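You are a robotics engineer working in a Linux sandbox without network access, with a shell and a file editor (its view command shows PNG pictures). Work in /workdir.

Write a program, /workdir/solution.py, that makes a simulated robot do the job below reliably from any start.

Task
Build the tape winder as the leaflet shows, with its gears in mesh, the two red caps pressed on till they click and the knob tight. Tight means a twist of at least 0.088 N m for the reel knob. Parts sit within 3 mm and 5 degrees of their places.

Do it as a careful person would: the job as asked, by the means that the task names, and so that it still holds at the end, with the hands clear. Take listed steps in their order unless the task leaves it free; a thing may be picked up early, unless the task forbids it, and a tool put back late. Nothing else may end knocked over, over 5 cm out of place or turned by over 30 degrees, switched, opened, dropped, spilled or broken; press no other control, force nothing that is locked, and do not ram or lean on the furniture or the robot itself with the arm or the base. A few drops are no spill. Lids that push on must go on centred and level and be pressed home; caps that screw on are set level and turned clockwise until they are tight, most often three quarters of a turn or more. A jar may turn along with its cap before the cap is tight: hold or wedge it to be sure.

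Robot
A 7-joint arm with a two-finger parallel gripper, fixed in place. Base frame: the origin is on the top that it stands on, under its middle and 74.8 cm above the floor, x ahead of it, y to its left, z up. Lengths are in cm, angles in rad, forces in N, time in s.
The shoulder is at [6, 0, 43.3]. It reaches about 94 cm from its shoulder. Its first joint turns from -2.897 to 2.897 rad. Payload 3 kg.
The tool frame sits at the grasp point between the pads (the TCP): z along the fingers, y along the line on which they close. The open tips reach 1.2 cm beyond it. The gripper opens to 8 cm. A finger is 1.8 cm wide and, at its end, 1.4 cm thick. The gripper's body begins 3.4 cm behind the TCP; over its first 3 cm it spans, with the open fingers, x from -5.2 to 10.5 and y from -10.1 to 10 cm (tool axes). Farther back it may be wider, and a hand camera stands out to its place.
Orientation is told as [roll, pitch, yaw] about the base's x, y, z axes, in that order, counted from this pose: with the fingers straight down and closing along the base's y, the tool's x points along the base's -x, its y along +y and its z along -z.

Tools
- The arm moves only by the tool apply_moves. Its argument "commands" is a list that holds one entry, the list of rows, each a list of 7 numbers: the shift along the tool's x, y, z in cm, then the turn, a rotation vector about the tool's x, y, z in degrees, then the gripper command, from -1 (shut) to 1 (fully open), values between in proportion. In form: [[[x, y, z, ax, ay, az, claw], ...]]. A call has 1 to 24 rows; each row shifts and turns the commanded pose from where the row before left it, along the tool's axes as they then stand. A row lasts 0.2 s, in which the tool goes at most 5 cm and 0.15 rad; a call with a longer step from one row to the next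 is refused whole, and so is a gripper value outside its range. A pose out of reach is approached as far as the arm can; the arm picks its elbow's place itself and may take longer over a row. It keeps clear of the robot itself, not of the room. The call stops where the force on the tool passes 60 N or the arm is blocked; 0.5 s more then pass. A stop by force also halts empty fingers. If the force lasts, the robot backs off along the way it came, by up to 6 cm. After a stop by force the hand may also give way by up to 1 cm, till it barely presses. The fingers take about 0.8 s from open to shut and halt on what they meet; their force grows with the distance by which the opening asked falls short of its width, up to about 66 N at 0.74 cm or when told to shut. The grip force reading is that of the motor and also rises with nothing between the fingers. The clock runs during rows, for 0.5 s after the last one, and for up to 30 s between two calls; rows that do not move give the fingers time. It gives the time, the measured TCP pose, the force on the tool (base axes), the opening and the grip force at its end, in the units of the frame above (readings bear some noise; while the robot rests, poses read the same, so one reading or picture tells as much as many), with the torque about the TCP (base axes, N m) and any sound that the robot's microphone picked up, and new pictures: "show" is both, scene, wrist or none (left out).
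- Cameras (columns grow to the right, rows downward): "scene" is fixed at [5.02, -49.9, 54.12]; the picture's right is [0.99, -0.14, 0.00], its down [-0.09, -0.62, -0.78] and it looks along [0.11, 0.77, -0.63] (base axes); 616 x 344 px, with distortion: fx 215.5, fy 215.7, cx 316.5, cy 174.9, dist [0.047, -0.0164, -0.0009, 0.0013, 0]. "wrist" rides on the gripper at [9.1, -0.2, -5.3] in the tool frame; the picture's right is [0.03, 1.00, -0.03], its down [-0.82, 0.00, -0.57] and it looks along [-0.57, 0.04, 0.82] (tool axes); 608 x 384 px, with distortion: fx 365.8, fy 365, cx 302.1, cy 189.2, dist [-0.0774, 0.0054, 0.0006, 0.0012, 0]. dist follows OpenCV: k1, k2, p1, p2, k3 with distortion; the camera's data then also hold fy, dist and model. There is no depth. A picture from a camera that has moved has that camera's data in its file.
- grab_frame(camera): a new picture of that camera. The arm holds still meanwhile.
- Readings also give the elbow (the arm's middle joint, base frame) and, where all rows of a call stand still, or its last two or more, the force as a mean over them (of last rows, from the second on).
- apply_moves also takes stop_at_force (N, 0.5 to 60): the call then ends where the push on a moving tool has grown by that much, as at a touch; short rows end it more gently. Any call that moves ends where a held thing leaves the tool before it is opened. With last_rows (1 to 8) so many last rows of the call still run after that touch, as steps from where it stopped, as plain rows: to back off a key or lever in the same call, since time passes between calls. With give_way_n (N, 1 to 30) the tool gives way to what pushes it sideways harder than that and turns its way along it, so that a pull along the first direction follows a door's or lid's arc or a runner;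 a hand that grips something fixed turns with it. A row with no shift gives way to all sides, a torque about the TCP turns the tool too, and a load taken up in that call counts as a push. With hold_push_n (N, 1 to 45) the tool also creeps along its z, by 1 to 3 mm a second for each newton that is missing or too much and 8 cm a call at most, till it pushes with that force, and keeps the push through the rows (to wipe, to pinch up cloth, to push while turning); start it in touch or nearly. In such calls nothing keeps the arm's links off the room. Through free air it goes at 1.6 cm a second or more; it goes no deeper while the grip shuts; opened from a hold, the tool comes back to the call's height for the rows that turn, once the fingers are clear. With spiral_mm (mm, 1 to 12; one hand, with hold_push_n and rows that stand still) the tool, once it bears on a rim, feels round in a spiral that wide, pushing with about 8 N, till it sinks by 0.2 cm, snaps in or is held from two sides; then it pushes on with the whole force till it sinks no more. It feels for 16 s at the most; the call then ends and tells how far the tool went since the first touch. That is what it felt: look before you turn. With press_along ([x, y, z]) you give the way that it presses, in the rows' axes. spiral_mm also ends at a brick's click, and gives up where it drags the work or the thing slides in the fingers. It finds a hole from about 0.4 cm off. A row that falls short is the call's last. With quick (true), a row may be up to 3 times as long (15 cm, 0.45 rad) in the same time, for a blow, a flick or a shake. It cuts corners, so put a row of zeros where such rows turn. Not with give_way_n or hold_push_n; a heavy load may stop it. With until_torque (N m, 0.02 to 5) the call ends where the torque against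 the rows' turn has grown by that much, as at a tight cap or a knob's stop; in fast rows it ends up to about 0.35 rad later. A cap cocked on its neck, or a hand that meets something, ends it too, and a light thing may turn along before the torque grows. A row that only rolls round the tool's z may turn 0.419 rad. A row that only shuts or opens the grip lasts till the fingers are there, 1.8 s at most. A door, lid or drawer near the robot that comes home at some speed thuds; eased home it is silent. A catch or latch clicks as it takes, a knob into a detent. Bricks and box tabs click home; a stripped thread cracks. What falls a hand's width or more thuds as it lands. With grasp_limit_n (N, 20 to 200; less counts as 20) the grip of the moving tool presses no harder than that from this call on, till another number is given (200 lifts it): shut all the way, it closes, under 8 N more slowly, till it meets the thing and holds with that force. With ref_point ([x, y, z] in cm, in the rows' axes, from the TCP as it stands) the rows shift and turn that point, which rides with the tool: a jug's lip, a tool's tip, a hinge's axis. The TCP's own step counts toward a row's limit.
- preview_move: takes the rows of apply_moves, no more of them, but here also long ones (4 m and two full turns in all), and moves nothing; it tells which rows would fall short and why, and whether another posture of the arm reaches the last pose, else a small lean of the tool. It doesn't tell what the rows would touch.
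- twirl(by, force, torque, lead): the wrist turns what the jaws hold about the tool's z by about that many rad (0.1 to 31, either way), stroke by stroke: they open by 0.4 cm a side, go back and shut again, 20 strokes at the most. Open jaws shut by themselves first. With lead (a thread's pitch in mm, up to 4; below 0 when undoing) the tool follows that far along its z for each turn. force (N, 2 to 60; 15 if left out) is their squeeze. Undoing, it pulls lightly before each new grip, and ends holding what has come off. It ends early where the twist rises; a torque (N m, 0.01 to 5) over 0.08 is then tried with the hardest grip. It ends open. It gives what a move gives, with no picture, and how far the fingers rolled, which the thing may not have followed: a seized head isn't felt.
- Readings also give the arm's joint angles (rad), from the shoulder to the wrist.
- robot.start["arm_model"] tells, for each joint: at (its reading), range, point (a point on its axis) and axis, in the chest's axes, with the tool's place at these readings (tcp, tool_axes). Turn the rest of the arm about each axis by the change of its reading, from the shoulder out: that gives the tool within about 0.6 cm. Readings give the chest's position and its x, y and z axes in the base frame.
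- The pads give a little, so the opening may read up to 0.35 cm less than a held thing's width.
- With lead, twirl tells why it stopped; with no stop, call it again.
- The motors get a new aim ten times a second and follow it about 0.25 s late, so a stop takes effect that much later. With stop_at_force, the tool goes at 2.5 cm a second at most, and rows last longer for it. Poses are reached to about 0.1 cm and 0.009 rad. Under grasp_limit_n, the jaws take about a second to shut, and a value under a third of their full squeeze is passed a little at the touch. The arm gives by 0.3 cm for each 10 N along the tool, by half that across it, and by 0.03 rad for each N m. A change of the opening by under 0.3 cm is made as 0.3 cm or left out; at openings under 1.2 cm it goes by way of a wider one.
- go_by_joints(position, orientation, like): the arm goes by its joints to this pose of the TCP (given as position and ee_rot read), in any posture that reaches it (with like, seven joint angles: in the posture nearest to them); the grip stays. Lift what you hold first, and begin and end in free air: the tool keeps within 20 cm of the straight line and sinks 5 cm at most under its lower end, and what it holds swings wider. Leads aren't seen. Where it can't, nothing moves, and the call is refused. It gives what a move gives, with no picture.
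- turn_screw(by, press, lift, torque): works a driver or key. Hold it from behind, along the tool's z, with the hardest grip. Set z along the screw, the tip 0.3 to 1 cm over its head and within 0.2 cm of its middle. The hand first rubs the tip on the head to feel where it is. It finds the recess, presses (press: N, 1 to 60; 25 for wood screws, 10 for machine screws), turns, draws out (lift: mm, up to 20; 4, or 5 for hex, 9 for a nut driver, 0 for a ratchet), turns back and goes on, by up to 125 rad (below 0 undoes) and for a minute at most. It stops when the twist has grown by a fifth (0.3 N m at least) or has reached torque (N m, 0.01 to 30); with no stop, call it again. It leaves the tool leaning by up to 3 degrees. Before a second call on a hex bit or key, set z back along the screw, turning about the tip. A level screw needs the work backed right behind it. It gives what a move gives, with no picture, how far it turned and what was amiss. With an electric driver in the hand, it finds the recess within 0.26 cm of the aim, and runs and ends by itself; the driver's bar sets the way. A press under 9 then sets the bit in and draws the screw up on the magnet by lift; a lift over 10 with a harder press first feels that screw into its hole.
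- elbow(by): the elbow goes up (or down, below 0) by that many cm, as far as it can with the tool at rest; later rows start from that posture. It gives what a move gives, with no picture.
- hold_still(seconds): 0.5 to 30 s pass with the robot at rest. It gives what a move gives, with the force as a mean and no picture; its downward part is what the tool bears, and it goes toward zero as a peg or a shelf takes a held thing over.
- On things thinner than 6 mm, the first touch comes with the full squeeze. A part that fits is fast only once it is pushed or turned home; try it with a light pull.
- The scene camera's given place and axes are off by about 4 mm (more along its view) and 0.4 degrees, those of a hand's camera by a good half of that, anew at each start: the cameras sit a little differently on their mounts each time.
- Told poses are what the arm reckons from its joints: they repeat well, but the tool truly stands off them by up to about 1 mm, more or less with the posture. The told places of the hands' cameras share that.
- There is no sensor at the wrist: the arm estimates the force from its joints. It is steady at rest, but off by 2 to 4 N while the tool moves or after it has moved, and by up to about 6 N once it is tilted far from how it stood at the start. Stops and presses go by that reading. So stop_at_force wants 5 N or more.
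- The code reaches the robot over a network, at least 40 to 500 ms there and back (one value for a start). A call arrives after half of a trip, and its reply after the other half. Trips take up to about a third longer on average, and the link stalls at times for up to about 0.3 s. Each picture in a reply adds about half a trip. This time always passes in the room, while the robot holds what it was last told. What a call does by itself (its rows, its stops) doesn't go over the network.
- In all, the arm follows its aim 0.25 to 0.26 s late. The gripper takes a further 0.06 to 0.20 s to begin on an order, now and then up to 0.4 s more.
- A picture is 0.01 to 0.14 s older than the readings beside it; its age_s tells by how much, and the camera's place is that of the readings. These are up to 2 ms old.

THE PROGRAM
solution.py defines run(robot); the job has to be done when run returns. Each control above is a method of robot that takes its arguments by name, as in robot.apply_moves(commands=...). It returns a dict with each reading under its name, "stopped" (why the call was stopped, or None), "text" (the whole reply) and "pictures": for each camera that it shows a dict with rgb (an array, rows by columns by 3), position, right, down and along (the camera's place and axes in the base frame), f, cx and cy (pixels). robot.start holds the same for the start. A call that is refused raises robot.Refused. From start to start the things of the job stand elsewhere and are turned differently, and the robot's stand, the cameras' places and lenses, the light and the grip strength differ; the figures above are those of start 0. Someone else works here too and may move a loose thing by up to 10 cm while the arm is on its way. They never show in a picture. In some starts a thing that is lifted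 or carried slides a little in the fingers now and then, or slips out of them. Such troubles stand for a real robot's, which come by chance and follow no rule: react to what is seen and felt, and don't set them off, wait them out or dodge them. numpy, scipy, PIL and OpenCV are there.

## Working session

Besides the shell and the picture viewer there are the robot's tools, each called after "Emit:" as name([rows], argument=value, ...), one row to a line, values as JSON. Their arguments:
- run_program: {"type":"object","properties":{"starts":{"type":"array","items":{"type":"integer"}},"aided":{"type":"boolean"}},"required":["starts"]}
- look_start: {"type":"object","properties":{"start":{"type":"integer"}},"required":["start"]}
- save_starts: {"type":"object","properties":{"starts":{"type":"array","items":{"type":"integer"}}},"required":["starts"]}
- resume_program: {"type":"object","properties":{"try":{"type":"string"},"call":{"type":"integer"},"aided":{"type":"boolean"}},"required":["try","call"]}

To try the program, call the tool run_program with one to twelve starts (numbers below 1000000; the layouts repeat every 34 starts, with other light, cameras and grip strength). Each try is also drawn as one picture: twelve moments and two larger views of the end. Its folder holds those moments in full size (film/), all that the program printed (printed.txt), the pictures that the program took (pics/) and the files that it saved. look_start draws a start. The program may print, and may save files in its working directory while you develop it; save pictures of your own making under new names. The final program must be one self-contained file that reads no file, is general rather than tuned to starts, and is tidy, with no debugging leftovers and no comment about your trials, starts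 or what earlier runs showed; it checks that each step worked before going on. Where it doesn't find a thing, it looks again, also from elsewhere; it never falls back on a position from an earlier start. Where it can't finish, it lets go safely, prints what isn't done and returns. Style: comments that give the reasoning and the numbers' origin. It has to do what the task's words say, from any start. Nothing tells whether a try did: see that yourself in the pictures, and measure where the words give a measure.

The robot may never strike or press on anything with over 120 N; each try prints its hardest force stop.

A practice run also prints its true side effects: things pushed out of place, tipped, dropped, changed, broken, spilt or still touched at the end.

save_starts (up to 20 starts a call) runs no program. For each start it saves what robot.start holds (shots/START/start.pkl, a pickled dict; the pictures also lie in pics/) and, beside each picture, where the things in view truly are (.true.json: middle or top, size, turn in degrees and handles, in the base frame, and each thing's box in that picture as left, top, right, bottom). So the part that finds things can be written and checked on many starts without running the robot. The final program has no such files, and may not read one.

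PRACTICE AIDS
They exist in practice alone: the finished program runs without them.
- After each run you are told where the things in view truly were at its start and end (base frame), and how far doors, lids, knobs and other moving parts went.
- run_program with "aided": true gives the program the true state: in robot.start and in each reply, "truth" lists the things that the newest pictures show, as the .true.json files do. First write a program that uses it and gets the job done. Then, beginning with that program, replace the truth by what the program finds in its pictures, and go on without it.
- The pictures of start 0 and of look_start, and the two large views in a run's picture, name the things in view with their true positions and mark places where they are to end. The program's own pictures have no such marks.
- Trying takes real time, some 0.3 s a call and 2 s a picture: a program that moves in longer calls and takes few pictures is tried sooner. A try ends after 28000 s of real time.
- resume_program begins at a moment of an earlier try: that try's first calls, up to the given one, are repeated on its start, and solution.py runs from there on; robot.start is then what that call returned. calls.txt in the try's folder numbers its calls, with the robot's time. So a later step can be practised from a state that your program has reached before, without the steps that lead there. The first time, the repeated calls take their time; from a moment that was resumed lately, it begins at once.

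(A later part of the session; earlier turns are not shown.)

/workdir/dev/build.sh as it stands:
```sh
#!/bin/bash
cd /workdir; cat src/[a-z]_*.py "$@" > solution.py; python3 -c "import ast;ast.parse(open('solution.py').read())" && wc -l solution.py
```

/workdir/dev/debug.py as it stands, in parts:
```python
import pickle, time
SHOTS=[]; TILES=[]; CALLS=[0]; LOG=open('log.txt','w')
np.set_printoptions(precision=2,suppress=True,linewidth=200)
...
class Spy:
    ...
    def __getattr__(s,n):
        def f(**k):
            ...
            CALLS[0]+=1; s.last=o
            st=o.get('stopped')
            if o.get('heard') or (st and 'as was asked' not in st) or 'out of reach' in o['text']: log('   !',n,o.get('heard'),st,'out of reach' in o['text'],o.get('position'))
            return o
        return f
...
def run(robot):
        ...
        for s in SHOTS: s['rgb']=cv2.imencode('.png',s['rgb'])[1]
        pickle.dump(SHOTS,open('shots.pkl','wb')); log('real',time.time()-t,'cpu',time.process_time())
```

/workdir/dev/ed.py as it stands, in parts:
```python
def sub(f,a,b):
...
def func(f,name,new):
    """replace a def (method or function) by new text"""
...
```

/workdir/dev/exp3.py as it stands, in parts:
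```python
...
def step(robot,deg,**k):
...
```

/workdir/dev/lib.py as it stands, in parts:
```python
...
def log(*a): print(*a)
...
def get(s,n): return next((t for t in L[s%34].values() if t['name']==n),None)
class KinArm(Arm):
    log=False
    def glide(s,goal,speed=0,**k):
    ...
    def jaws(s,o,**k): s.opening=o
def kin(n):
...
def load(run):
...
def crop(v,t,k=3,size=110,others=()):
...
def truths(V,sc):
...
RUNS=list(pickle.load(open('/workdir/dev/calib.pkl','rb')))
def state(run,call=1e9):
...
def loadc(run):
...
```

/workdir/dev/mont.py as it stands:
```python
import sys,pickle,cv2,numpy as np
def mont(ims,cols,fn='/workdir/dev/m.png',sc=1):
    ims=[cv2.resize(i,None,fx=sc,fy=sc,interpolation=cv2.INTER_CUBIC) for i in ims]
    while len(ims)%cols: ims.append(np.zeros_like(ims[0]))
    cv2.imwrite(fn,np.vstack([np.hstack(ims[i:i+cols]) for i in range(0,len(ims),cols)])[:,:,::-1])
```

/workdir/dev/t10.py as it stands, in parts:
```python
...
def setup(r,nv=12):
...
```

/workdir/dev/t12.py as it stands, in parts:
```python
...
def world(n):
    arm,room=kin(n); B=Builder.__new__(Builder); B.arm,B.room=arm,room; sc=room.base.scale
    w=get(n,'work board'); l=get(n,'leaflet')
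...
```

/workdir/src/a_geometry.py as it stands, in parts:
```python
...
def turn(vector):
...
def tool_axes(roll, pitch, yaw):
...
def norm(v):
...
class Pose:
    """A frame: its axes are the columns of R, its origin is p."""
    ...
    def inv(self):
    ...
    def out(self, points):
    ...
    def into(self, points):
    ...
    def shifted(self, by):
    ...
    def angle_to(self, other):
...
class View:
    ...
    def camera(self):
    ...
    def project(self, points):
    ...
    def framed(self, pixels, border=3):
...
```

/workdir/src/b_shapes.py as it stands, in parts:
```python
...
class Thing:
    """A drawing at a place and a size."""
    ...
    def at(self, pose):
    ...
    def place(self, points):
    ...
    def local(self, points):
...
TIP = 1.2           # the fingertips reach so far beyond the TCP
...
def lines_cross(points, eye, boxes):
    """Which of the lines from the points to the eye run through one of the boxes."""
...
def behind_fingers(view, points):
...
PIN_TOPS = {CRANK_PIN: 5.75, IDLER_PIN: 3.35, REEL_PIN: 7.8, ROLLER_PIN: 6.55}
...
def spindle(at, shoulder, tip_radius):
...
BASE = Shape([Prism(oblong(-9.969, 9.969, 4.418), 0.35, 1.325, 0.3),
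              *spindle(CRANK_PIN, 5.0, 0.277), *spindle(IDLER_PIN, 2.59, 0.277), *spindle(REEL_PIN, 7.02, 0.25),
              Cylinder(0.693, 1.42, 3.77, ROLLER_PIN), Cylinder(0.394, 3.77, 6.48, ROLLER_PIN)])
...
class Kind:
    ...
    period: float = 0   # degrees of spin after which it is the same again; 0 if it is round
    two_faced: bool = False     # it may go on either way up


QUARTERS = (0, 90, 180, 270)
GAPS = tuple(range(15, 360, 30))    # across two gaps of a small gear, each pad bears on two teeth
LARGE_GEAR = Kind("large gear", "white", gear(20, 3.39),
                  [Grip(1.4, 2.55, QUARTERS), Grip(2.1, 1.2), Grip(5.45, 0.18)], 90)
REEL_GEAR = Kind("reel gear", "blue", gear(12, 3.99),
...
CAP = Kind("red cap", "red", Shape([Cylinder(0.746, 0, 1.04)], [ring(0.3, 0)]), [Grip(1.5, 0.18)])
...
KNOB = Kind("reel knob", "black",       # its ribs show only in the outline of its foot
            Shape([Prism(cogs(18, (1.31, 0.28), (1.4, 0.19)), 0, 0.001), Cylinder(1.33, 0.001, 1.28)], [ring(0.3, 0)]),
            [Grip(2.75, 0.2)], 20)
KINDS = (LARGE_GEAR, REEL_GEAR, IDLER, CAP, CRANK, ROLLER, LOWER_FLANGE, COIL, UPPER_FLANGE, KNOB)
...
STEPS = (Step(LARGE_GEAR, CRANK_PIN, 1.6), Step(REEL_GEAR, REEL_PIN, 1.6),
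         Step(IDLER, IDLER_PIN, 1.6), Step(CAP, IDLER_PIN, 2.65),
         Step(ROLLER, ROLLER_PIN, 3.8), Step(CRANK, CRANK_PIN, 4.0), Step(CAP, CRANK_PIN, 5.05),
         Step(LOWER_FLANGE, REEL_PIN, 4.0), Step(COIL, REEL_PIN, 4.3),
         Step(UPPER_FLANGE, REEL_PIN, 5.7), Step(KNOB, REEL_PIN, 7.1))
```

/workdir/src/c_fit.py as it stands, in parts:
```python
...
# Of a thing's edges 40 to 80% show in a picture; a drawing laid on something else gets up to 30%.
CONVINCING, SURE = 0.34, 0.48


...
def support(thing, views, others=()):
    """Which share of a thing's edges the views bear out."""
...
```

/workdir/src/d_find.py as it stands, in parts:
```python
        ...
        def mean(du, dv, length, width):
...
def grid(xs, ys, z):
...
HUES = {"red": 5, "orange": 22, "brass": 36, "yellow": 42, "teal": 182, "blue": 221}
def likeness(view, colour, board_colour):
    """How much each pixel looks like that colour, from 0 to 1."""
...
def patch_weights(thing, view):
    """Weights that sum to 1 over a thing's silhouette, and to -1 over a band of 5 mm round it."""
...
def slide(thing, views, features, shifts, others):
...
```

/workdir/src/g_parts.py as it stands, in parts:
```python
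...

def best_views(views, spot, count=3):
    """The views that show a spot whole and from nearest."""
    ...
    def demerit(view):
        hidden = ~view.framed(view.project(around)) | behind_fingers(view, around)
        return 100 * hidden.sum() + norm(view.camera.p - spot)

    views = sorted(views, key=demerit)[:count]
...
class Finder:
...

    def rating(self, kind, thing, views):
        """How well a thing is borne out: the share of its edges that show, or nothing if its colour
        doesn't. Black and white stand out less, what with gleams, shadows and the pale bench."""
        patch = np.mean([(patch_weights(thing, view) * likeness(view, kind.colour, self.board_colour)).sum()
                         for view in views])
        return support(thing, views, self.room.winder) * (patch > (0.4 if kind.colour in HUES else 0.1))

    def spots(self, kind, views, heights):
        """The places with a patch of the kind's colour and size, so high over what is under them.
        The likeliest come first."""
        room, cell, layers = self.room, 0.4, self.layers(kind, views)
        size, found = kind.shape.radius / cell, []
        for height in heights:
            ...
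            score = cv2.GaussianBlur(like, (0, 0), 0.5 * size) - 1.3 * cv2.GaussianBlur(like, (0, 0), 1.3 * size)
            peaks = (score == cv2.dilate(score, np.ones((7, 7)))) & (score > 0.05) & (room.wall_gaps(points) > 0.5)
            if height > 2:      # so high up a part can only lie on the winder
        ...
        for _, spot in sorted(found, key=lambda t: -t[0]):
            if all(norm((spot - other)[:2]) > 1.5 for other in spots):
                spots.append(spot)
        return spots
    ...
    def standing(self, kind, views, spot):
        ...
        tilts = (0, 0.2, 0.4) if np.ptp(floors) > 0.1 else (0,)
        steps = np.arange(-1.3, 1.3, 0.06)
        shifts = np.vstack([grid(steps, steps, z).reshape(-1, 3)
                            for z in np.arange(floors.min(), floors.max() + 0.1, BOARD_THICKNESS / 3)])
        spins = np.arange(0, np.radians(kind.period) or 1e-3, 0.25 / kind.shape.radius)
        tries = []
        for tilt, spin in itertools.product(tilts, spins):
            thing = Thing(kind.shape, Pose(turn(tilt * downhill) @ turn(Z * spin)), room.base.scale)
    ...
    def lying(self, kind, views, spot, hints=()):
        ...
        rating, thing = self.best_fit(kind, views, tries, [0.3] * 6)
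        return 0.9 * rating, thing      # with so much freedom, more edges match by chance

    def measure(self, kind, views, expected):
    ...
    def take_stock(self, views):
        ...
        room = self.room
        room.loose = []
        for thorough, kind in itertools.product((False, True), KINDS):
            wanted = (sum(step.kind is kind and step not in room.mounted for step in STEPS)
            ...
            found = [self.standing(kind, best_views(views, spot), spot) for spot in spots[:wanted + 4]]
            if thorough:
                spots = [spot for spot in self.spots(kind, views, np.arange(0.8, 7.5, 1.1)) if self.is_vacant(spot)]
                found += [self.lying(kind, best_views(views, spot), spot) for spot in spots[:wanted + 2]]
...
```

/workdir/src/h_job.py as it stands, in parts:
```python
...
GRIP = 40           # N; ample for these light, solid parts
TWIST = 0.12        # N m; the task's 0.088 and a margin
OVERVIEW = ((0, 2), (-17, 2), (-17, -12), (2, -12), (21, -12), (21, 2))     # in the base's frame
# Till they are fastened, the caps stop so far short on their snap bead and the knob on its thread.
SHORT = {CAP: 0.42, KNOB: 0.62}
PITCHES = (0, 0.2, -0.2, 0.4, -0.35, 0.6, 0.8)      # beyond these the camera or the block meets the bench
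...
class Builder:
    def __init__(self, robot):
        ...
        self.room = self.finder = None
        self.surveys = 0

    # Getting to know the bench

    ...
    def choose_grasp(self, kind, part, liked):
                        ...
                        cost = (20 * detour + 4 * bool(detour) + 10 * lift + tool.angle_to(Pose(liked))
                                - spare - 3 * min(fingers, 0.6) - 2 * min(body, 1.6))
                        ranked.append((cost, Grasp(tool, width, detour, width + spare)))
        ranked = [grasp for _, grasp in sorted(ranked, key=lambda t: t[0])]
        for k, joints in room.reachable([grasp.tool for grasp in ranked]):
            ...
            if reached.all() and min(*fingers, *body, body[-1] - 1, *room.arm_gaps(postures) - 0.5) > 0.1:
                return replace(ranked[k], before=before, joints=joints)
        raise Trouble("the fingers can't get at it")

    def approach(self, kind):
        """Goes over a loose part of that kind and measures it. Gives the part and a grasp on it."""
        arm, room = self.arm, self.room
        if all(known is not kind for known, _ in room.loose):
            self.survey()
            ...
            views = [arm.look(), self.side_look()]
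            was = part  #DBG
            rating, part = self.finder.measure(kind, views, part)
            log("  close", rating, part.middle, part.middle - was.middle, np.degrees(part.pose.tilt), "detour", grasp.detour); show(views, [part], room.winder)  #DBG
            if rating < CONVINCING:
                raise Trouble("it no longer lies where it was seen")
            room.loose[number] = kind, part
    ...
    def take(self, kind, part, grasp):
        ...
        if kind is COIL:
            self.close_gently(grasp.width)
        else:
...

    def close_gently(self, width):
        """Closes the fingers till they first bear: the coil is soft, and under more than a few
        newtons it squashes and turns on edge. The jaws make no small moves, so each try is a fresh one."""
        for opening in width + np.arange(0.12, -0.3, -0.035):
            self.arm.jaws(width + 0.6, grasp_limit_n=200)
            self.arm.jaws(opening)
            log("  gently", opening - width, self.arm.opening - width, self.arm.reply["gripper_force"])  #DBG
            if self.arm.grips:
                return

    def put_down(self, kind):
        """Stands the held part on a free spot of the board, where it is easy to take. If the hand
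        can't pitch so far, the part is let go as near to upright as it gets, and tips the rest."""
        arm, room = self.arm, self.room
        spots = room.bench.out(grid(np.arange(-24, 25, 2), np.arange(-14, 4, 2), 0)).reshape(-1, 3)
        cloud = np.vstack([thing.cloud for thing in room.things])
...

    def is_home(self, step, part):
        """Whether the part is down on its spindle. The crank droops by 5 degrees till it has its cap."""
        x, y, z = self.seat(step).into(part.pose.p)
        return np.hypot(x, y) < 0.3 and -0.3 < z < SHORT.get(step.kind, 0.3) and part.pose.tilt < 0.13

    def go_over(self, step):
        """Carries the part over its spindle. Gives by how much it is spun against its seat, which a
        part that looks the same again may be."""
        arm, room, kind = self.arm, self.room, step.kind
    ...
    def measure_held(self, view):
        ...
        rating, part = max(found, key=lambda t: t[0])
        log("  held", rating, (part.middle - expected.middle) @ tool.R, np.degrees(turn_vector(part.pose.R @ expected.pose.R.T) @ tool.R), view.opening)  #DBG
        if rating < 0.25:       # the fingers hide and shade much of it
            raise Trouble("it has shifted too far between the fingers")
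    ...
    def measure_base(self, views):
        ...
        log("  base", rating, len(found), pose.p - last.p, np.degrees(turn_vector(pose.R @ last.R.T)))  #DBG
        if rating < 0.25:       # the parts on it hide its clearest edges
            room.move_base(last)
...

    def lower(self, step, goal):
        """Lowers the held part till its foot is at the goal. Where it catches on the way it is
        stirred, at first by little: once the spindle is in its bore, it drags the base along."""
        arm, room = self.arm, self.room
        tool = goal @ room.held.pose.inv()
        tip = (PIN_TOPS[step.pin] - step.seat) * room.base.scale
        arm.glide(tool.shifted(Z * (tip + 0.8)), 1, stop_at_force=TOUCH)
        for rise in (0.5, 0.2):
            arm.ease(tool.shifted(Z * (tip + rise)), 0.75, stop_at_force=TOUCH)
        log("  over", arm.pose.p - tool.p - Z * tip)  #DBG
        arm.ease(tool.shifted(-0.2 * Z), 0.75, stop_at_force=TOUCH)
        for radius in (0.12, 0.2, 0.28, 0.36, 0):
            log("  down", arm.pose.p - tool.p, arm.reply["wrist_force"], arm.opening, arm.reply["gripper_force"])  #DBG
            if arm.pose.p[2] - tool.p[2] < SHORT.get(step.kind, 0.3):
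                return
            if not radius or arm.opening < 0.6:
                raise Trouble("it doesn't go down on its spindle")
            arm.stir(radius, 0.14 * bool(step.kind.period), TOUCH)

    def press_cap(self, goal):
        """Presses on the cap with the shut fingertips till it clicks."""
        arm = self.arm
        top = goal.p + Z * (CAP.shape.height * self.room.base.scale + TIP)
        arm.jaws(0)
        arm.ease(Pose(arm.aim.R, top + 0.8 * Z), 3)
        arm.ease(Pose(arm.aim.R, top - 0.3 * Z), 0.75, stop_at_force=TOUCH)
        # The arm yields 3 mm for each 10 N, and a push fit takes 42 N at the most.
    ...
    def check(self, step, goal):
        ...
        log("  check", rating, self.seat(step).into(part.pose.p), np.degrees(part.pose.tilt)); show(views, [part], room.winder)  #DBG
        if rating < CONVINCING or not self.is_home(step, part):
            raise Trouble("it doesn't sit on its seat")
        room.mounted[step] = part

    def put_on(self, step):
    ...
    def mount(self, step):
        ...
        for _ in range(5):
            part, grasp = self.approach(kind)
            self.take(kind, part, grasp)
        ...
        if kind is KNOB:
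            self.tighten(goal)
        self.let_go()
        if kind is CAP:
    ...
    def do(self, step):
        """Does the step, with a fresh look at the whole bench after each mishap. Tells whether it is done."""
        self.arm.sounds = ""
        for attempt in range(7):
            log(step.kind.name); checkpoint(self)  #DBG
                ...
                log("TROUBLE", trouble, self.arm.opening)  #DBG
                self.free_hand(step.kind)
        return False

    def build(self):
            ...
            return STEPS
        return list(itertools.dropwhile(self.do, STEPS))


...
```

```bash
cd /workdir/dev && python3 - <<'EOF'
from ed import *
func('g','rating','''
    def rating(self, kind, thing, views):
        """How well a thing is borne out: the share of its edges that show, or nothing if its colour
        doesn't. Black and white stand out less, what with gleams, shadows and the pale bench. A scrap
        at a picture's border counts for nothing, nor does a place where no part can be."""
        room = self.room
        patch = np.mean([(patch_weights(thing, view) * likeness(view, kind.colour, self.board_colour)).sum()
                         for view in views])
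        shown = max(np.mean(view.framed(view.project(thing.cloud)) & ~behind_fingers(view, thing.cloud)) for view in views)
        free = room.wall_gaps(thing.cloud).min() > 0 and room.floor_gaps(thing.cloud).min() > -0.7
        return support(thing, views, room.winder) * (patch > (0.4 if kind.colour in HUES else 0.1) and shown > 0.7 and free)
''')
func('g','measure','''
    def on_spindle(self, step, views):
        """The same for the step's part if it is somewhere on its spindle."""
        base, kind = self.room.base, step.kind
        features, steps = self.features(kind, views), np.linspace(-0.3, 0.3, 11)
        shifts = np.vstack([grid(steps, steps, z).reshape(-1, 3) for z in steps])
        things = [Thing(kind.shape, Pose(turn(Z * spin), base.place([*step.pin, height])), base.scale)
                  for height in np.arange(step.seat, PIN_TOPS[step.pin], 0.6) for spin in kind.spins]
        tries = [slide(thing, views, features, shifts, self.room.winder) for thing in things]
        return self.best_fit(kind, views, tries, (0.1, 0.1, 0.2, 0.08, 0.08, 0.2))

    def measure(self, step, views, expected):
        """The rating and the pose of the step's part, which should be about as expected."""
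        on_pin = norm(self.room.base.local(expected.pose.p)[:2] - step.pin) < 1
        found = [self.on_spindle(step, views) if on_pin else self.standing(step.kind, views, expected.middle)]
        if found[0][0] < SURE:
            found.append(self.lying(step.kind, views, expected.middle, [expected]))
        return max(found, key=lambda t: t[0])
''')
sub('g','''        spins = np.arange(0, np.radians(kind.period) or 1e-3, 0.25 / kind.shape.radius)
''','')
sub('g','itertools.product(tilts, spins)','itertools.product(tilts, kind.spins)')
sub('b','''    two_faced: bool = False     # it may go on either way up
''','''    two_faced: bool = False     # it may go on either way up

    @property
    def spins(self):
        """The spins that have to be tried when it is sought, 2.5 mm apart at its rim."""
        return np.arange(0, np.radians(self.period) or 1e-3, 0.25 / self.shape.radius)
''')
sub('g','''        room.loose = []
''','''        room.loose, due = [], STEPS[len(room.mounted)]
''')
sub('g','''            if thorough:
''','''            if thorough and kind is due.kind:
                found.append(self.on_spindle(due, best_views(views, room.base.place([*due.pin, due.seat]))))
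            if thorough:
''')
# job
sub('h','''TWIST = 0.12        # N m; the task's 0.088 and a margin
''','''TWIST = 0.2         # N m; the task's 0.088, and 0.1 by which the reading strays
''')
sub('h','SHORT = {CAP: 0.42, KNOB: 0.62}','SHORT = {CAP: 0.42, KNOB: 1.1}')
sub('h','''        self.surveys = 0
''','''        self.surveys = 0
        self.chosen, self.failed = None, []     # tool poses: of the newest grasp, and of those that came to nothing
''')
sub('h','''                                - spare - 3 * min(fingers, 0.6) - 2 * min(body, 1.6))
''','''                                - spare - 3 * min(fingers, 0.6) - 2 * min(body, 1.6)
                                + 3 * sum(norm(tool.p - old.p) < 1 and tool.angle_to(old) < 0.3 for old in self.failed))
''')
sub('h','''                return replace(ranked[k], before=before, joints=joints)
''','''                self.chosen = tool
                return replace(ranked[k], before=before, joints=joints)
''')
sub('h','''    def approach(self, kind):
        """Goes over a loose part of that kind and measures it. Gives the part and a grasp on it."""
        arm, room = self.arm, self.room
''','''    def approach(self, step):
        """Goes over a loose part for the step and measures it. Gives the part and a grasp on it."""
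        arm, room, kind = self.arm, self.room, step.kind
''')
sub('h','''            was = part  #DBG
            rating, part = self.finder.measure(kind, views, part)
''','''            expected = part
            rating, part = self.finder.measure(step, views, expected)
''')
sub('h','part.middle - was.middle','part.middle - expected.middle')
sub('h','''            if rating < CONVINCING:
                raise Trouble("it no longer lies''','''            if rating < (FAIR if norm(part.middle - expected.middle) < 0.3 else CONVINCING):
                raise Trouble("it no longer lies''')
sub('c','''CONVINCING, SURE = 0.34, 0.48
''','''# Where a thing is known to be, a fair share is enough.
FAIR, CONVINCING, SURE = 0.25, 0.34, 0.48
''')
sub('h','if rating < 0.25:       # the fingers hide and shade much of it','if rating < FAIR:')
sub('h','if rating < 0.25:       # the parts on it hide its clearest edges','if rating < FAIR:')
func('h','close_gently','''
    def close_gently(self, width):
        """Closes the fingers till they first bear: the coil is soft, and a millimetre more warps it.
        The jaws make no small moves, so each try is a fresh one."""
        arm = self.arm
        for first in (0.1, 0.05, 0.04, 0.03):
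            for opening in width + np.arange(first, -0.25, -0.025):
                arm.jaws(width + 0.6, grasp_limit_n=200)
                arm.jaws(opening)
                log("  gently", opening - width, arm.opening - width, arm.reply["gripper_force"])  #DBG
                if arm.opening < width - 0.1:
                    break
                if arm.grips:
                    return
''')
func('h','is_home','''
    def is_home(self, step, part):
        """Whether the part is down on its spindle. The crank droops by 5 degrees till it has its cap.
        A knob that may be on its thread counts as home, for if it were lifted the base would come along."""
        x, y, z = self.seat(step).into(part.pose.p)
        play = 2 if step.kind is KNOB else 1
        return np.hypot(x, y) < 0.3 * play and -0.3 * play < z < SHORT.get(step.kind, 0.3) and part.pose.tilt < 0.13 * play
''')
func('h','lower','''
    def lower(self, step, goal):
        """Lowers the held part till its foot is at the goal. Where it catches on the way it is
        stirred, at first by little: once the spindle is in its bore, it drags the base along."""
        arm, room = self.arm, self.room
        tool = goal @ room.held.pose.inv()
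        tip = (PIN_TOPS[step.pin] - step.seat) * room.base.scale
        arm.glide(tool.shifted(Z * (tip + 0.8)), 1, stop_at_force=TOUCH)
        for rise in (0.5, 0.2):
            arm.ease(tool.shifted(Z * (tip + rise)), 0.75, stop_at_force=TOUCH)
        log("  over", arm.pose.p - tool.p - Z * tip)  #DBG
        arm.ease(tool.shifted(-0.2 * Z), 0.75, stop_at_force=TOUCH)
        if step.kind is KNOB:       # on its thread it stands hardly lower than on the spindle's tip
            arm.stir(0.15, 0, TOUCH)
            log("  down", arm.pose.p - tool.p, arm.reply["wrist_force"], arm.opening, arm.reply["gripper_force"])  #DBG
            return
        for radius in (0.12, 0.2, 0.28, 0.36, 0):
            log("  down", arm.pose.p - tool.p, arm.reply["wrist_force"], arm.opening, arm.reply["gripper_force"])  #DBG
            if arm.pose.p[2] - tool.p[2] < SHORT.get(step.kind, 0.3):
                return
            if radius and arm.opening > 0.6:
                arm.stir(radius, 0.14 * bool(step.kind.period), TOUCH)
        if not arm.glide(Pose(arm.aim.R, tool.p + Z * (tip + 1.2)), 2, stop_at_force=2 * TOUCH):
            self.let_go()       # it is jammed
        raise Trouble("it doesn't go down on its spindle")
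''')
func('h','tighten','''
    def screw_down(self):
        """Runs the held knob down its thread, which takes 35 rad at a pitch of 1 mm, and tightens it."""
        arm, room = self.arm, self.room
        foot, room.held = arm.pose.out(room.held.pose.p), None
        arm.jaws(arm.opening + 1.2)
        # The hand turns about its own axis, so that has to be the spindle's.
        arm.ease(Pose(tool_axes(0, 0, np.arctan2(-arm.aim.R[0, 1], arm.aim.R[1, 1])), foot + Z * TIP), 1)
        upright, wrist = arm.aim.R, arm.joints[6]
        for _ in range(7):
            arm.note(self.robot.twirl(by=9.5, force=20, torque=0.07, lead=1.0))
            arm.aim = arm.pose
            log("  twirl", arm.pose.p - foot - Z * TIP, np.degrees(arm.pose.tilt), arm.reply["fingers rolled"], arm.reply["stopped"])  #DBG
            if arm.opening < 0.6:
                raise Trouble("it has come off its thread")
            bears = arm.reply["stopped"]
            arm.roll(wrist - arm.joints[6])
            arm.glide(Pose(upright, arm.aim.p))
            if bears and self.tighten():
                return
        raise Trouble("it doesn't get tight")

    def tighten(self):
        """Turns the knob a little on and tells whether it is tight. The pads slip at 0.4 N m, so the
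        thread is safe, and the push keeps the light base from turning along. A new grip can turn the
        knob back by a degree or two, which is all its tightness, so this has to be the last one."""
        arm = self.arm
        opening, twists = arm.opening, [0]
        arm.jaws(0, grasp_limit_n=GRIP)
        while len(twists) < 6 and min(twists[-2:]) < TWIST:
            arm.roll(0.08, 0.012, hold_push_n=12)
            twists.append(-arm.pose.R[:, 2] @ arm.reply["wrist_torque"])
            log("  tighten", twists[-1], arm.reply["wrist_force"], arm.opening, arm.reply["gripper_force"])  #DBG
        arm.glide(arm.aim @ Pose(p=-0.02 * Z))
        arm.jaws(opening)
        return min(twists[-2:]) > TWIST
''')
sub('h','''        if rating < CONVINCING or not self.is_home(step, part):
            raise Trouble("it doesn't sit on its seat")
        room.mounted[step] = part
''','''        if rating > CONVINCING and self.is_home(step, part):
            room.mounted[step] = part
        elif step.kind in SHORT:        # its click or its twist has shown that it is fast
            room.mounted[step] = part.at(self.seat(step))
        else:
            raise Trouble("it doesn't sit on its seat")
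''')
sub('h','part, grasp = self.approach(kind)','part, grasp = self.approach(step)')
sub('h','''            self.tighten(goal)
''','''            self.screw_down()
''')
sub('h','''        self.arm.sounds = ""
        for attempt in range(7):''','''        self.arm.sounds, self.failed = "", []
        for attempt in range(9):''')
sub('h','''                self.free_hand(step.kind)
''','''                self.failed += [self.chosen] if self.chosen else []
                self.free_hand(step.kind)
''')
sub('h','''        return list(itertools.dropwhile(self.do, STEPS))
''','''        undone = list(itertools.dropwhile(self.do, STEPS))
        self.arm.glide(self.room.raised(self.arm.aim, 18))
        return undone
''')
EOF
cat > t15.py <<'EOF'
from lib import *
def restored(run,call):
    V,_=loadc(run); s=state(run,call); arm,room=kin(int(run.split('start')[1])); sc=s['base'][1]; P=lambda p:Pose(*p)
    room.base=Thing(BASE,P(s['base'][0]),sc); room.bench,room.board,room.leaflet,room.leaflet_width=P(s['bench']),s['board'],P(s['leaflet']),s['lw']
    room.loose=[(KINDS[k],Thing(KINDS[k].shape,P(p),sc)) for k,p in s['loose']]; room.mounted={STEPS[k]:Thing(STEPS[k].kind.shape,P(p),sc) for k,p in s['mounted']}
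    B=Builder.__new__(Builder); B.arm,B.room,B.finder,B.failed=arm,room,Finder(room,s['col']),[]; arm.mount=V[0].mount
    return V,B
if __name__=='__main__':
  for a in sys.argv[1:]:
    run,call,n=a.split(':'); call=int(call); V,B=restored(run,call+3); vs=[v for v in V if v.tag<=call][-int(n):]; t=time.time()
    print('==',a,{(t['name'],*t['centre'],t['tilt']) for v in vs for t in v.truth or [] if 'knob' in t['name'] or 'coil' in t['name']}); B.finder.take_stock(vs); print(time.time()-t)
EOF
(python3 t15.py 017_start1:26:12 017_start1:354:6 017_start1:369:6 017_start13:465:6 > /tmp/o1 2>&1 & python3 t15.py 017_start6:26:12 017_start7:422:6 017_start6:473:6 017_start13:404:6 > /tmp/o2 2>&1; wait); grep -h -v -e "gear" -e flange -e cap -e crank -e roller /tmp/o1 /tmp/o2
```

```text
== 017_start1:26:12 {('reel knob', 54.7, 8.0, 1.2, 0), ('label tape coil', 72.5, 10.0, 1.1, 0)}
  stock  tape coil 0.755030123536764 [72.53  9.99  1.1 ] 0.1972761046855564
  stock THOROUGH reel knob 0.4641985429623812 [54.7   7.94  1.16] 0.3260707447002691
72.35543060302734
== 017_start1:354:6 {('label tape coil', 55.1, 6.9, 1.9, 23), ('reel knob', 54.9, 7.3, 1.2, 0)}
  stock THOROUGH tape coil 0.6305512346206427 [55.1   6.88  1.89] 22.570460912744128
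  stock THOROUGH reel knob 0.44347208332746296 [10.9  22.5   1.27] 60.675997288377246
43.4004647731781
== 017_start1:369:6 {('label tape coil', 55.1, 6.9, 1.9, 23), ('reel knob', 54.9, 7.3, 1.2, 0)}
  stock THOROUGH tape coil 0.5621059308447229 [55.04  6.9   1.88] 22.79714211456763
57.48877000808716
== 017_start13:465:6 {('reel knob', 57.5, 21.8, 8.9, 0), ('label tape coil', 57.4, 21.8, 5.3, 0)}
  stock THOROUGH reel knob 0.46941344626568604 [57.47 21.76  8.78] 0.2855903902333724
26.00007176399231
== 017_start6:26:12 {('reel knob', 48.9, 6.1, 1.3, 0), ('label tape coil', 51.7, -3.2, 1.3, 0)}
  stock THOROUGH tape coil 0.6668236758332198 [51.75 -3.15  1.24] 1.074685796958095
  stock THOROUGH reel knob 0.42380125751142045 [48.87  6.13  1.27] 0.2122983390731876
74.4881329536438
== 017_start7:422:6 {('reel knob', 32.2, -41.9, 8.4, 0), ('label tape coil', 32.1, -42.0, 5.1, 0)}
  stock THOROUGH reel knob 0.4871399749090235 [ 32.21 -41.96   8.28] 2.0174266187337575
24.092381715774536
== 017_start6:473:6 {('label tape coil', 56.0, 2.2, 5.9, 0), ('reel knob', 57.7, 1.3, 8.4, 31)}
  stock THOROUGH reel knob 0.4625651058124723 [11.04 17.04  1.13] 49.450210669542514
16.432946920394897
== 017_start13:404:6 {('reel knob', 57.3, 10.3, 7.9, 42), ('label tape coil', 55.5, 10.4, 5.3, 0)}
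28.943659782409668
```

```bash
cd /workdir/dev && grep stock ../runs/017_start6/log.txt | head -11 | cut -c1-80; python3 - <<'EOF'
from ed import *
sub('g','''        shown = max(np.mean(view.framed(view.project(thing.cloud)) & ~behind_fingers(view, thing.cloud)) for view in views)
''','''        shown = max(in_sight(view, thing.cloud).mean() for view in views)
''')
sub('g','''def best_views(''','''def in_sight(view, points):
    return (view.framed(view.project(points)) & ~behind_fingers(view, points)
            & ~lines_cross(points, view.camera.p, STAND_BOXES))


def best_views(''')
sub('g','''        hidden = ~view.framed(view.project(around)) | behind_fingers(view, around)
        return 100 * hidden.sum() + norm(view.camera.p - spot)
''','''        return 100 * (~in_sight(view, around)).sum() + norm(view.camera.p - spot)
''')
EOF
cat > t16.py <<'EOF'
from t15 import *
T=[]
for run,call,c in (('017_start6',473,(57.7,1.3,8.4)),('017_start13',404,(57.3,10.3,7.9))):
    V,B=restored(run,call+3); vs=[v for v in V if v.tag<=call][-6:]; F=B.finder; c=np.array(c)
    if '13' in run: B.measure_base(vs)
    sp=[s for s in F.spots(KNOB,vs,np.arange(0.8,7.5,1.1)) if F.is_vacant(s)]; print(np.array(sp[:8]))
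    s=min(sp,key=lambda s:norm(s-c)); bv=best_views(vs,s)
    for s in (s,c):
        r,t=F.lying(KNOB,bv,s); print(s,r,t.middle,np.degrees(t.pose.tilt),support(t,bv,B.room.winder))
    T.append(np.hstack([crop(v,t,4,100,B.room.winder) for v in (bv*3)[:3]]))
cv2.imwrite('/tmp/a.png',np.vstack(T)[...,::-1])
EOF
python3 t16.py
```

```text
[26]   stock  large gear 0.581 [37.26 17.5   2.42] 0.137
[26]   stock  reel gear 0.523 [68.77 11.95  2.67] 0.187
[26]   stock  idler gear 0.578 [38.14  1.44  1.1 ] 0.029
[26]   stock  red cap 0.782 [25.84 18.07  1.13] 0.086
[26]   stock  red cap 0.723 [50.89  2.4   1.13] 0.078
[26]   stock  crank 0.540 [30.62  7.86  2.43] 0.158
[26]   stock  guide roller 0.598 [67.64 -4.7   0.87] 0.106
[26]   stock  lower flange 0.672 [83.79 25.84  1.41] 13.896
[26]   stock  upper flange 0.793 [76.28 -0.16  1.17] 0.463
[26]   stock THOROUGH tape coil 0.720 [ 6.89 24.36 -0.63] 47.598
[26]   stock THOROUGH reel knob 0.661 [11.95 -3.24  1.83] 50.411
[[12.52  0.12  1.63]
 [11.75 16.11  1.63]
 [61.78 -1.94  2.86]
 [54.    5.48  3.96]
 [58.49  1.98  7.26]
 [53.72  0.67  2.86]
 [56.9   1.15  9.46]
 [45.14  8.08  1.35]]
[56.9   1.15  9.46] 0.5490655992745835 [58.03  2.21  6.3 ] 22.28474957463836 0.6100728880828705
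[57.7  1.3  8.4] 0.5881378973358501 [57.51  0.9   9.32] 23.997230547938237 0.653486552595389
  base 0.4217576783471777 11 [  4.78 -12.61   0.01] [-0.05  0.1   7.68]
  gear 0.366366028626414 0.494284885342317
  gear 0.07227575002903783 0.11691805727115673
[[57.55 10.56  7.86]
 [61.81 11.74  2.36]
 [ 9.94 24.28  1.18]
 [42.95 10.35  0.9 ]
 [60.31 11.06  4.56]
 [44.96  3.8   2.  ]
 [53.9  12.74  2.36]
 [ 6.93 31.86  0.08]]
[57.55 10.56  7.86] 0.3635158187048343 [57.28 10.31  7.78] 42.7653463269508 0.40390646522759366
[57.3 10.3  7.9] 0.3654633538147989 [57.28 10.31  7.78] 42.810005062710694 0.40607039312755433
```

View /tmp/a.png

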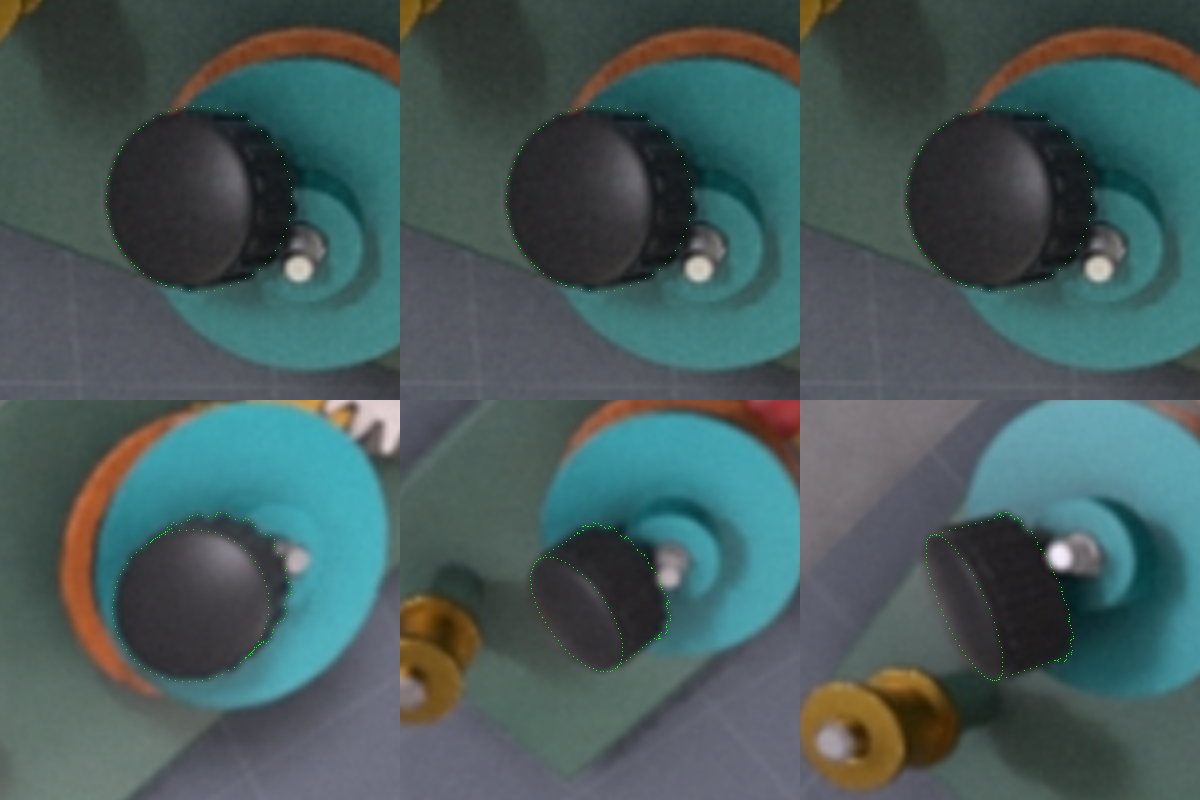

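```bash
cd /workdir/dev && python3 - <<'EOF'
from ed import *
sub('g','''        steps = np.arange(-1.3, 1.3, 0.06)
        shifts = np.vstack([grid(steps, steps, z).reshape(-1, 3)
''','''        steps = np.arange(-0.8 - kind.shape.radius / 2, 0.8 + kind.shape.radius / 2, 0.06)
        shifts = np.vstack([grid(steps, steps, z).reshape(-1, 3)
''')
sub('g','''(room.wall_gaps(points) > 0.5)''','''(room.wall_gaps(points) > 1)''')
sub('g','''            if all(norm((spot - other)[:2]) > 1.5 for other in spots):
''','''            if (all(norm((spot - other)[:2]) > 1.5 for other in spots) and self.is_vacant(spot)
                    and any(in_sight(view, spot[None]) for view in views)):
''')
func('g','take_stock','''
    def sightings(self, kind, views, thorough):
        """Yields ratings and poses of what may be such a part, the likeliest first."""
        room, due = self.room, STEPS[len(self.room.mounted)]
        for spot in self.spots(kind, views, [0.8])[:6]:
            yield self.standing(kind, best_views(views, spot), spot)
        if thorough and kind is due.kind:
            yield self.on_spindle(due, best_views(views, room.base.place([*due.pin, due.seat])))
        if thorough:
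            for spot in self.spots(kind, views, np.arange(0.8, 7.5, 1.1))[:8 if kind is due.kind else 3]:
                yield self.lying(kind, best_views(views, spot), spot)

    def take_stock(self, views):
        """Lists all the parts that lie about: first those that plainly stand, then the rest."""
        room = self.room
        room.loose = []
        for thorough, step in itertools.product((False, True), STEPS[len(room.mounted):]):
            kind, best = step.kind, (0, None)
            if sum(known is kind for known, _ in room.loose) == sum(s.kind is kind for s in STEPS[len(room.mounted):]):
                continue
            for rating, thing in self.sightings(kind, views, thorough):
                if rating > best[0] and self.is_vacant(thing.middle):
                    best = rating, thing
                if best[0] > SURE:
                    break
            if best[0] > (CONVINCING if thorough else SURE):
                room.loose.append((kind, best[1]))
                log("  stock", "THOROUGH" * thorough, kind.name, best[0], best[1].middle, np.degrees(best[1].pose.tilt))  #DBG
''')
EOF
cat > t17.py <<'EOF'
from t15 import *
import lib
for run in sys.argv[1:]:
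    S=pickle.load(open(f'/workdir/runs/{run}/states.pkl','rb')); call=min(S)
    V,B=restored(run,call); vs=[v for v in V if v.tag<=call]; out=[]; lib.log=lambda *a: out.append(a); T=truths(vs,B.room.base.scale)
    for n in (12,6):
        t0=time.time(); out.clear(); B.finder.take_stock(vs[:n])
        print(run,n,'%.0fs'%(time.time()-t0),len(out),' '.join('%s%s %.2f d%.1f;'%(a[1][:2],a[2][:6],a[3],10*min(norm(t.middle-a[4]) for k,t,_ in T if k.name==a[2])) for a in out),flush=True)
EOF
(python3 t17.py 017_start1 017_start6 017_start7 > /tmp/o1 2>&1 & (python3 t17.py 017_start13 017_start18 017_start22; python3 t15.py 017_start6:473:6) > /tmp/o2 2>&1; wait); cat /tmp/o1 /tmp/o2
```

```text
017_start1 12 65s 11 large  0.56 d1.4; idler  0.59 d0.3; red ca 0.75 d1.4; guide  0.63 d0.8; crank 0.55 d1.6; red ca 0.75 d1.7; lower  0.72 d1.2; tape c 0.75 d0.3; upper  0.77 d0.8; THreel g 0.47 d0.8; THreel k 0.47 d444.0;
017_start1 6 16s 11 large  0.56 d1.4; idler  0.59 d0.3; red ca 0.77 d1.7; guide  0.63 d1.1; crank 0.52 d1.7; red ca 0.78 d1.4; lower  0.72 d2.2; tape c 0.74 d0.3; upper  0.77 d0.8; reel k 0.51 d1.1; THreel g 0.48 d0.9;
017_start6 12 34s 11 large  0.58 d0.7; reel g 0.52 d0.6; idler  0.58 d0.6; red ca 0.73 d0.7; guide  0.60 d0.7; crank 0.54 d0.9; red ca 0.78 d0.9; lower  0.69 d0.8; tape c 0.74 d0.9; upper  0.79 d0.5; THreel k 0.42 d0.5;
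017_start6 6 29s 11 large  0.58 d0.6; reel g 0.53 d0.3; idler  0.61 d0.6; red ca 0.76 d0.7; guide  0.65 d0.9; crank 0.54 d0.9; red ca 0.78 d0.9; lower  0.64 d6.2; tape c 0.79 d0.8; upper  0.79 d0.6; THreel k 0.44 d0.6;
017_start7 12 44s 11 large  0.58 d0.8; idler  0.57 d1.0; red ca 0.75 d1.4; guide  0.65 d0.6; crank 0.58 d1.5; red ca 0.72 d1.5; lower  0.76 d0.9; tape c 0.76 d0.2; upper  0.80 d1.2; reel k 0.50 d1.2; THreel g 0.46 d0.6;
017_start7 6 7s 11 large  0.58 d0.8; reel g 0.54 d0.6; idler  0.57 d1.0; red ca 0.75 d1.4; guide  0.64 d0.7; crank 0.57 d1.3; red ca 0.75 d1.9; lower  0.76 d0.9; tape c 0.79 d0.2; upper  0.80 d1.2; reel k 0.53 d1.4;
017_start13 12 24s 11 large  0.53 d0.4; idler  0.55 d0.7; red ca 0.71 d0.6; guide  0.63 d0.8; crank 0.54 d1.0; red ca 0.75 d0.4; lower  0.73 d0.4; tape c 0.67 d0.9; upper  0.73 d0.6; reel k 0.48 d1.7; THreel g 0.45 d0.6;
017_start13 6 38s 11 large  0.51 d0.5; idler  0.56 d0.7; red ca 0.75 d0.3; guide  0.55 d1.2; crank 0.54 d1.0; red ca 0.71 d0.5; lower  0.73 d0.4; tape c 0.65 d0.9; upper  0.73 d0.6; THreel g 0.42 d0.4; THreel k 0.41 d0.8;
017_start18 12 16s 11 large  0.57 d0.8; reel g 0.51 d0.8; idler  0.58 d1.2; red ca 0.73 d1.5; guide  0.68 d1.5; crank 0.54 d1.3; red ca 0.72 d1.6; lower  0.76 d1.3; tape c 0.84 d2.0; upper  0.79 d0.7; reel k 0.52 d1.0;
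017_start18 6 11s 11 large  0.55 d0.8; reel g 0.50 d0.6; idler  0.61 d1.4; red ca 0.75 d1.6; guide  0.65 d1.5; crank 0.54 d1.3; red ca 0.68 d1.5; lower  0.76 d1.3; tape c 0.84 d2.0; upper  0.79 d0.7; reel k 0.51 d1.4;
017_start22 12 48s 11 large  0.58 d0.6; idler  0.61 d2.4; red ca 0.69 d1.7; guide  0.59 d1.3; crank 0.58 d2.1; red ca 0.75 d1.7; lower  0.74 d0.9; tape c 0.66 d1.4; upper  0.69 d0.5; THreel g 0.45 d1.0; THreel k 0.41 d1.2;
017_start22 6 17s 11 large  0.55 d1.0; idler  0.61 d2.4; red ca 0.73 d1.8; guide  0.61 d1.1; crank 0.58 d2.1; red ca 0.77 d2.1; lower  0.76 d1.1; tape c 0.66 d1.8; upper  0.75 d1.7; reel k 0.49 d1.1; THreel g 0.45 d1.5;
== 017_start6:473:6 {('label tape coil', 56.0, 2.2, 5.9, 0), ('reel knob', 57.7, 1.3, 8.4, 31)}
  stock THOROUGH reel knob 0.5951322193769658 [57.45  0.78  9.6 ] 23.750633067297752
41.97750520706177
```

```bash
cd /workdir/dev && cat > t18.py <<'EOF'
from t15 import *
from t10 import setup
runs=(['017_start%d'%n for n in (1,6,7,13,18,22)]+RUNS)[int(sys.argv[1])::2][:7]
for run in runs:
    if run[:3]=='017':
        call=min(pickle.load(open(f'/workdir/runs/{run}/states.pkl','rb'))); V,B=restored(run,call); vs=[v for v in V if v.tag<=call]; F=B.finder
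    else: vs,room,F=setup(run)
    T=truths(vs,F.room.base.scale)
    for kind in (KNOB,):
        F.room.loose=[(k,t) for k,t,_ in T if k is not kind]; out=[]
        for i,(r,t) in enumerate(F.sightings(kind,vs,True)):
            if r>.3:
                bv=best_views(vs,t.middle); d=min(norm(tt.middle-t.middle) for k,tt,_ in T if k is kind)
                out.append('%s#%d r%.2f %s p%s tilt%.0f low%.1f'%('TRUE ' if d<1 else 'false',i,r,np.round(t.middle),np.array([(patch_weights(t,v)*likeness(v,kind.colour,F.board_colour)).sum() for v in bv]),np.degrees(t.pose.tilt),F.room.floor_gaps(t.cloud).min()))
        print(run,'\n   '+'\n   '.join(out),flush=True)
EOF
(python3 t18.py 0 > /tmp/o1 2>&1 & python3 t18.py 1 > /tmp/o2 2>&1; wait); cat /tmp/o1 /tmp/o2
```

```text
017_start1 
   TRUE #0 r0.46 [55.  8.  1.] p[0.58 0.46 0.46] tilt0 low0.1
   TRUE #6 r0.42 [55.  8.  1.] p[0.57 0.46 0.46] tilt1 low0.1
017_start7 
   TRUE #0 r0.50 [ 34. -42.   1.] p[0.48 0.56 0.7 ] tilt0 low0.0
   false#1 r0.32 [ 27. -19.   1.] p[0.35 0.53 0.57] tilt0 low0.0
   false#6 r0.37 [16. -7.  2.] p[0.52] tilt66 low0.2
   TRUE #7 r0.45 [ 34. -42.   1.] p[0.48 0.55 0.69] tilt1 low0.0
017_start18 
   TRUE #0 r0.52 [ 25. -30.   2.] p[0.65 0.71 0.68] tilt0 low0.0
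   false#2 r0.34 [18. -9.  1.] p[0.52 0.61 0.62] tilt0 low-0.2
   TRUE #6 r0.47 [ 25. -30.   2.] p[0.65 0.71 0.69] tilt1 low0.0
   false#8 r0.34 [18. -9.  1.] p[0.52 0.59 0.62] tilt2 low-0.3
008_start1 
   TRUE #0 r0.51 [55.  8.  1.] p[0.59 0.45 0.44] tilt0 low0.1
   TRUE #6 r0.47 [55.  8.  1.] p[0.59 0.45 0.44] tilt1 low0.1
   false#8 r0.38 [61. 21.  1.] p[0.18 0.17 0.54] tilt80 low-0.7
011_start5 
   TRUE #0 r0.51 [51. 18.  1.] p[0.61 0.63 0.47] tilt0 low0.0
   false#1 r0.35 [23. 21.  0.] p[0.57 0.62 0.63] tilt0 low-0.2
   TRUE #6 r0.46 [51. 18.  1.] p[0.61 0.64 0.47] tilt1 low-0.0
011_start10 
   TRUE #0 r0.51 [ 33. -41.   1.] p[0.66 0.64 0.73] tilt0 low0.0
   false#1 r0.35 [ 28. -20.   1.] p[0.63 0.57 0.55] tilt0 low0.0
   TRUE #6 r0.47 [ 33. -41.   1.] p[0.66 0.64 0.73] tilt1 low-0.0
   false#7 r0.36 [ 28. -20.   1.] p[0.65 0.57 0.61] tilt1 low-0.3
011_start18 
   TRUE #0 r0.48 [ 25. -30.   1.] p[0.72 0.65 0.5 ] tilt0 low0.0
   false#2 r0.33 [18. -9.  2.] p[0.55 0.52 0.59] tilt0 low0.0
   TRUE #6 r0.43 [ 25. -30.   1.] p[0.71 0.65 0.49] tilt1 low-0.0
017_start6 
   TRUE #0 r0.42 [49.  6.  1.] p[0.38 0.44 0.69] tilt0 low0.0
   TRUE #6 r0.39 [49.  6.  1.] p[0.4  0.44 0.69] tilt1 low-0.0
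017_start13 
   TRUE #0 r0.48 [43. 12.  1.] p[0.74 0.52 0.73] tilt0 low-0.0
   TRUE #6 r0.44 [43. 12.  1.] p[0.75 0.53 0.73] tilt2 low-0.1
017_start22 
   TRUE #0 r0.41 [ 21. -53.   1.] p[0.6  0.54 0.72] tilt0 low0.0
   TRUE #6 r0.37 [ 21. -53.   1.] p[0.6  0.53 0.73] tilt1 low0.0
   false#7 r0.32 [ 25. -23.   1.] p[0.69 0.65 0.59] tilt42 low-0.4
   false#8 r0.36 [ 38. -51.   1.] p[0.12 0.54 0.44] tilt66 low-0.6
011_start2 
   TRUE #0 r0.45 [ 40. -35.   1.] p[0.61 0.56 0.72] tilt0 low-0.0
   TRUE #6 r0.41 [ 40. -35.   1.] p[0.63 0.54 0.73] tilt3 low-0.1
   false#8 r0.33 [  8. -19.   3.] p[0.28] tilt57 low1.6
011_start6 
   TRUE #0 r0.42 [49.  6.  1.] p[0.37 0.49 0.71] tilt0 low0.0
   TRUE #6 r0.38 [49.  6.  1.] p[0.36 0.49 0.71] tilt1 low0.0
011_start12 
   TRUE #0 r0.49 [ 34. -37.   1.] p[0.55 0.52 0.56] tilt0 low0.0
   false#1 r0.35 [21. -8.  1.] p[0.65 0.72 0.7 ] tilt0 low0.0
   TRUE #6 r0.45 [ 34. -37.   1.] p[0.55 0.52 0.57] tilt1 low-0.0
   false#7 r0.32 [21. -7.  0.] p[0.67 0.75 0.65] tilt39 low-0.4
   false#8 r0.35 [ 45. -31.   1.] p[0.11 0.41 0.4 ] tilt64 low-0.7
011_start22 
   TRUE #0 r0.47 [ 21. -53.   1.] p[0.61 0.67 0.56] tilt0 low0.0
   TRUE #6 r0.43 [ 21. -53.   1.] p[0.6  0.67 0.56] tilt1 low0.0
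   false#7 r0.41 [ 35. -79.   2.] p[0.45] tilt85 low0.6
   false#8 r0.33 [ 25. -23.   0.] p[0.67 0.67 0.59] tilt34 low-0.4
```

```bash
cd /workdir/dev && python3 - <<'EOF'
from ed import *
func('g','take_stock','''
    def take_stock(self, views):
        """Lists all the parts that lie about: first those that stand, the plainest before the
        fainter, then the rest. The part that is due is the one that may have fallen."""
        room = self.room
        room.loose, needed = [], [step.kind for step in STEPS[len(room.mounted):]]
        for (thorough, enough), kind in itertools.product(((False, SURE), (False, CONVINCING), (True, CONVINCING)), needed):
            if (sum(known is kind for known, _ in room.loose) == needed.count(kind)
                    or kind is needed[0] and enough < SURE and not thorough):
                continue
            best = None
            for rating, thing in self.sightings(kind, views, thorough):
                if rating > enough and self.is_vacant(thing.middle):
                    enough, best = rating, thing
                if enough > SURE:
                    break
            if best:
                room.loose.append((kind, best))
                log("  stock", "THOROUGH" * thorough, kind.name, enough, best.middle, np.degrees(best.pose.tilt))  #DBG
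''')
sub('g','''        return 0.9 * rating, thing      # with so much freedom, more edges match by chance
''','''        # With so much freedom more edges match by chance, above all in a single view.
        return rating * (0.88 if len(views) > 1 else 0.75), thing
''')
sub('g','''        found = [self.on_spindle(step, views) if on_pin else self.standing(step.kind, views, expected.middle)]
        if found[0][0] < SURE:
            found.append(self.lying(step.kind, views, expected.middle, [expected]))
        return max(found, key=lambda t: t[0])
''','''        upright = self.on_spindle(step, views) if on_pin else self.standing(step.kind, views, expected.middle)
        if upright[0] > SURE:
            return upright
        lying = self.lying(step.kind, views, expected.middle, [expected])
        return lying if lying[0] > 1.05 * upright[0] else upright
''')
EOF
cd /workdir; sed -i 's/B=Builder.__new__(Builder); B.arm,B.room=arm,room;/B=Builder.__new__(Builder); B.arm,B.room,B.failed=arm,room,[];/' dev/t12.py; sed -i 's/^class KinArm(Arm):/class KinArm(Arm):\n    false_alarm=False/' dev/lib.py; (cd dev; python3 t12.py 18,2 > /tmp/o1 2>&1 & python3 t12.py 22,29 >/tmp/o2 2>&1; wait); cat /tmp/o1 /tmp/o2; dev/build.sh dev/debug.py
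```

```text
18 37s  large gear 0.20; crank 0.75; red cap 0.20;
2 28s  crank 0.60;
22 31s  upper flange 0.60;
29 29s  crank 1.20;
1791 solution.py
```

```bash
cd /workdir && python3 - <<'EOF'
import sys; sys.path.insert(0,'dev')
from ed import *
sub('/workdir/dev/debug.py',"            st=o.get('stopped')\n","            st=o.get('stopped')\n            if 'position' in o: TRACE.append((CALLS[0],n,{k:o.get(k) for k in ('position','ee_rot','wrist_force','wrist_torque','gripper_width','gripper_force','joint angles','time_s')}))\n")
sub('/workdir/dev/debug.py',"SHOTS=[];","TRACE=[]; SHOTS=[];")
sub('/workdir/dev/debug.py',"pickle.dump(SHOTS,open('shots.pkl','wb'));","pickle.dump(SHOTS,open('shots.pkl','wb')); pickle.dump(TRACE,open('trace.pkl','wb'));")
EOF
dev/build.sh dev/debug.py; df -h /workdir | tail -1; du -sh runs
```

```text
1792 solution.py
/dev/vda        252G  2.8G   79G   4% /
1.4G	runs
```

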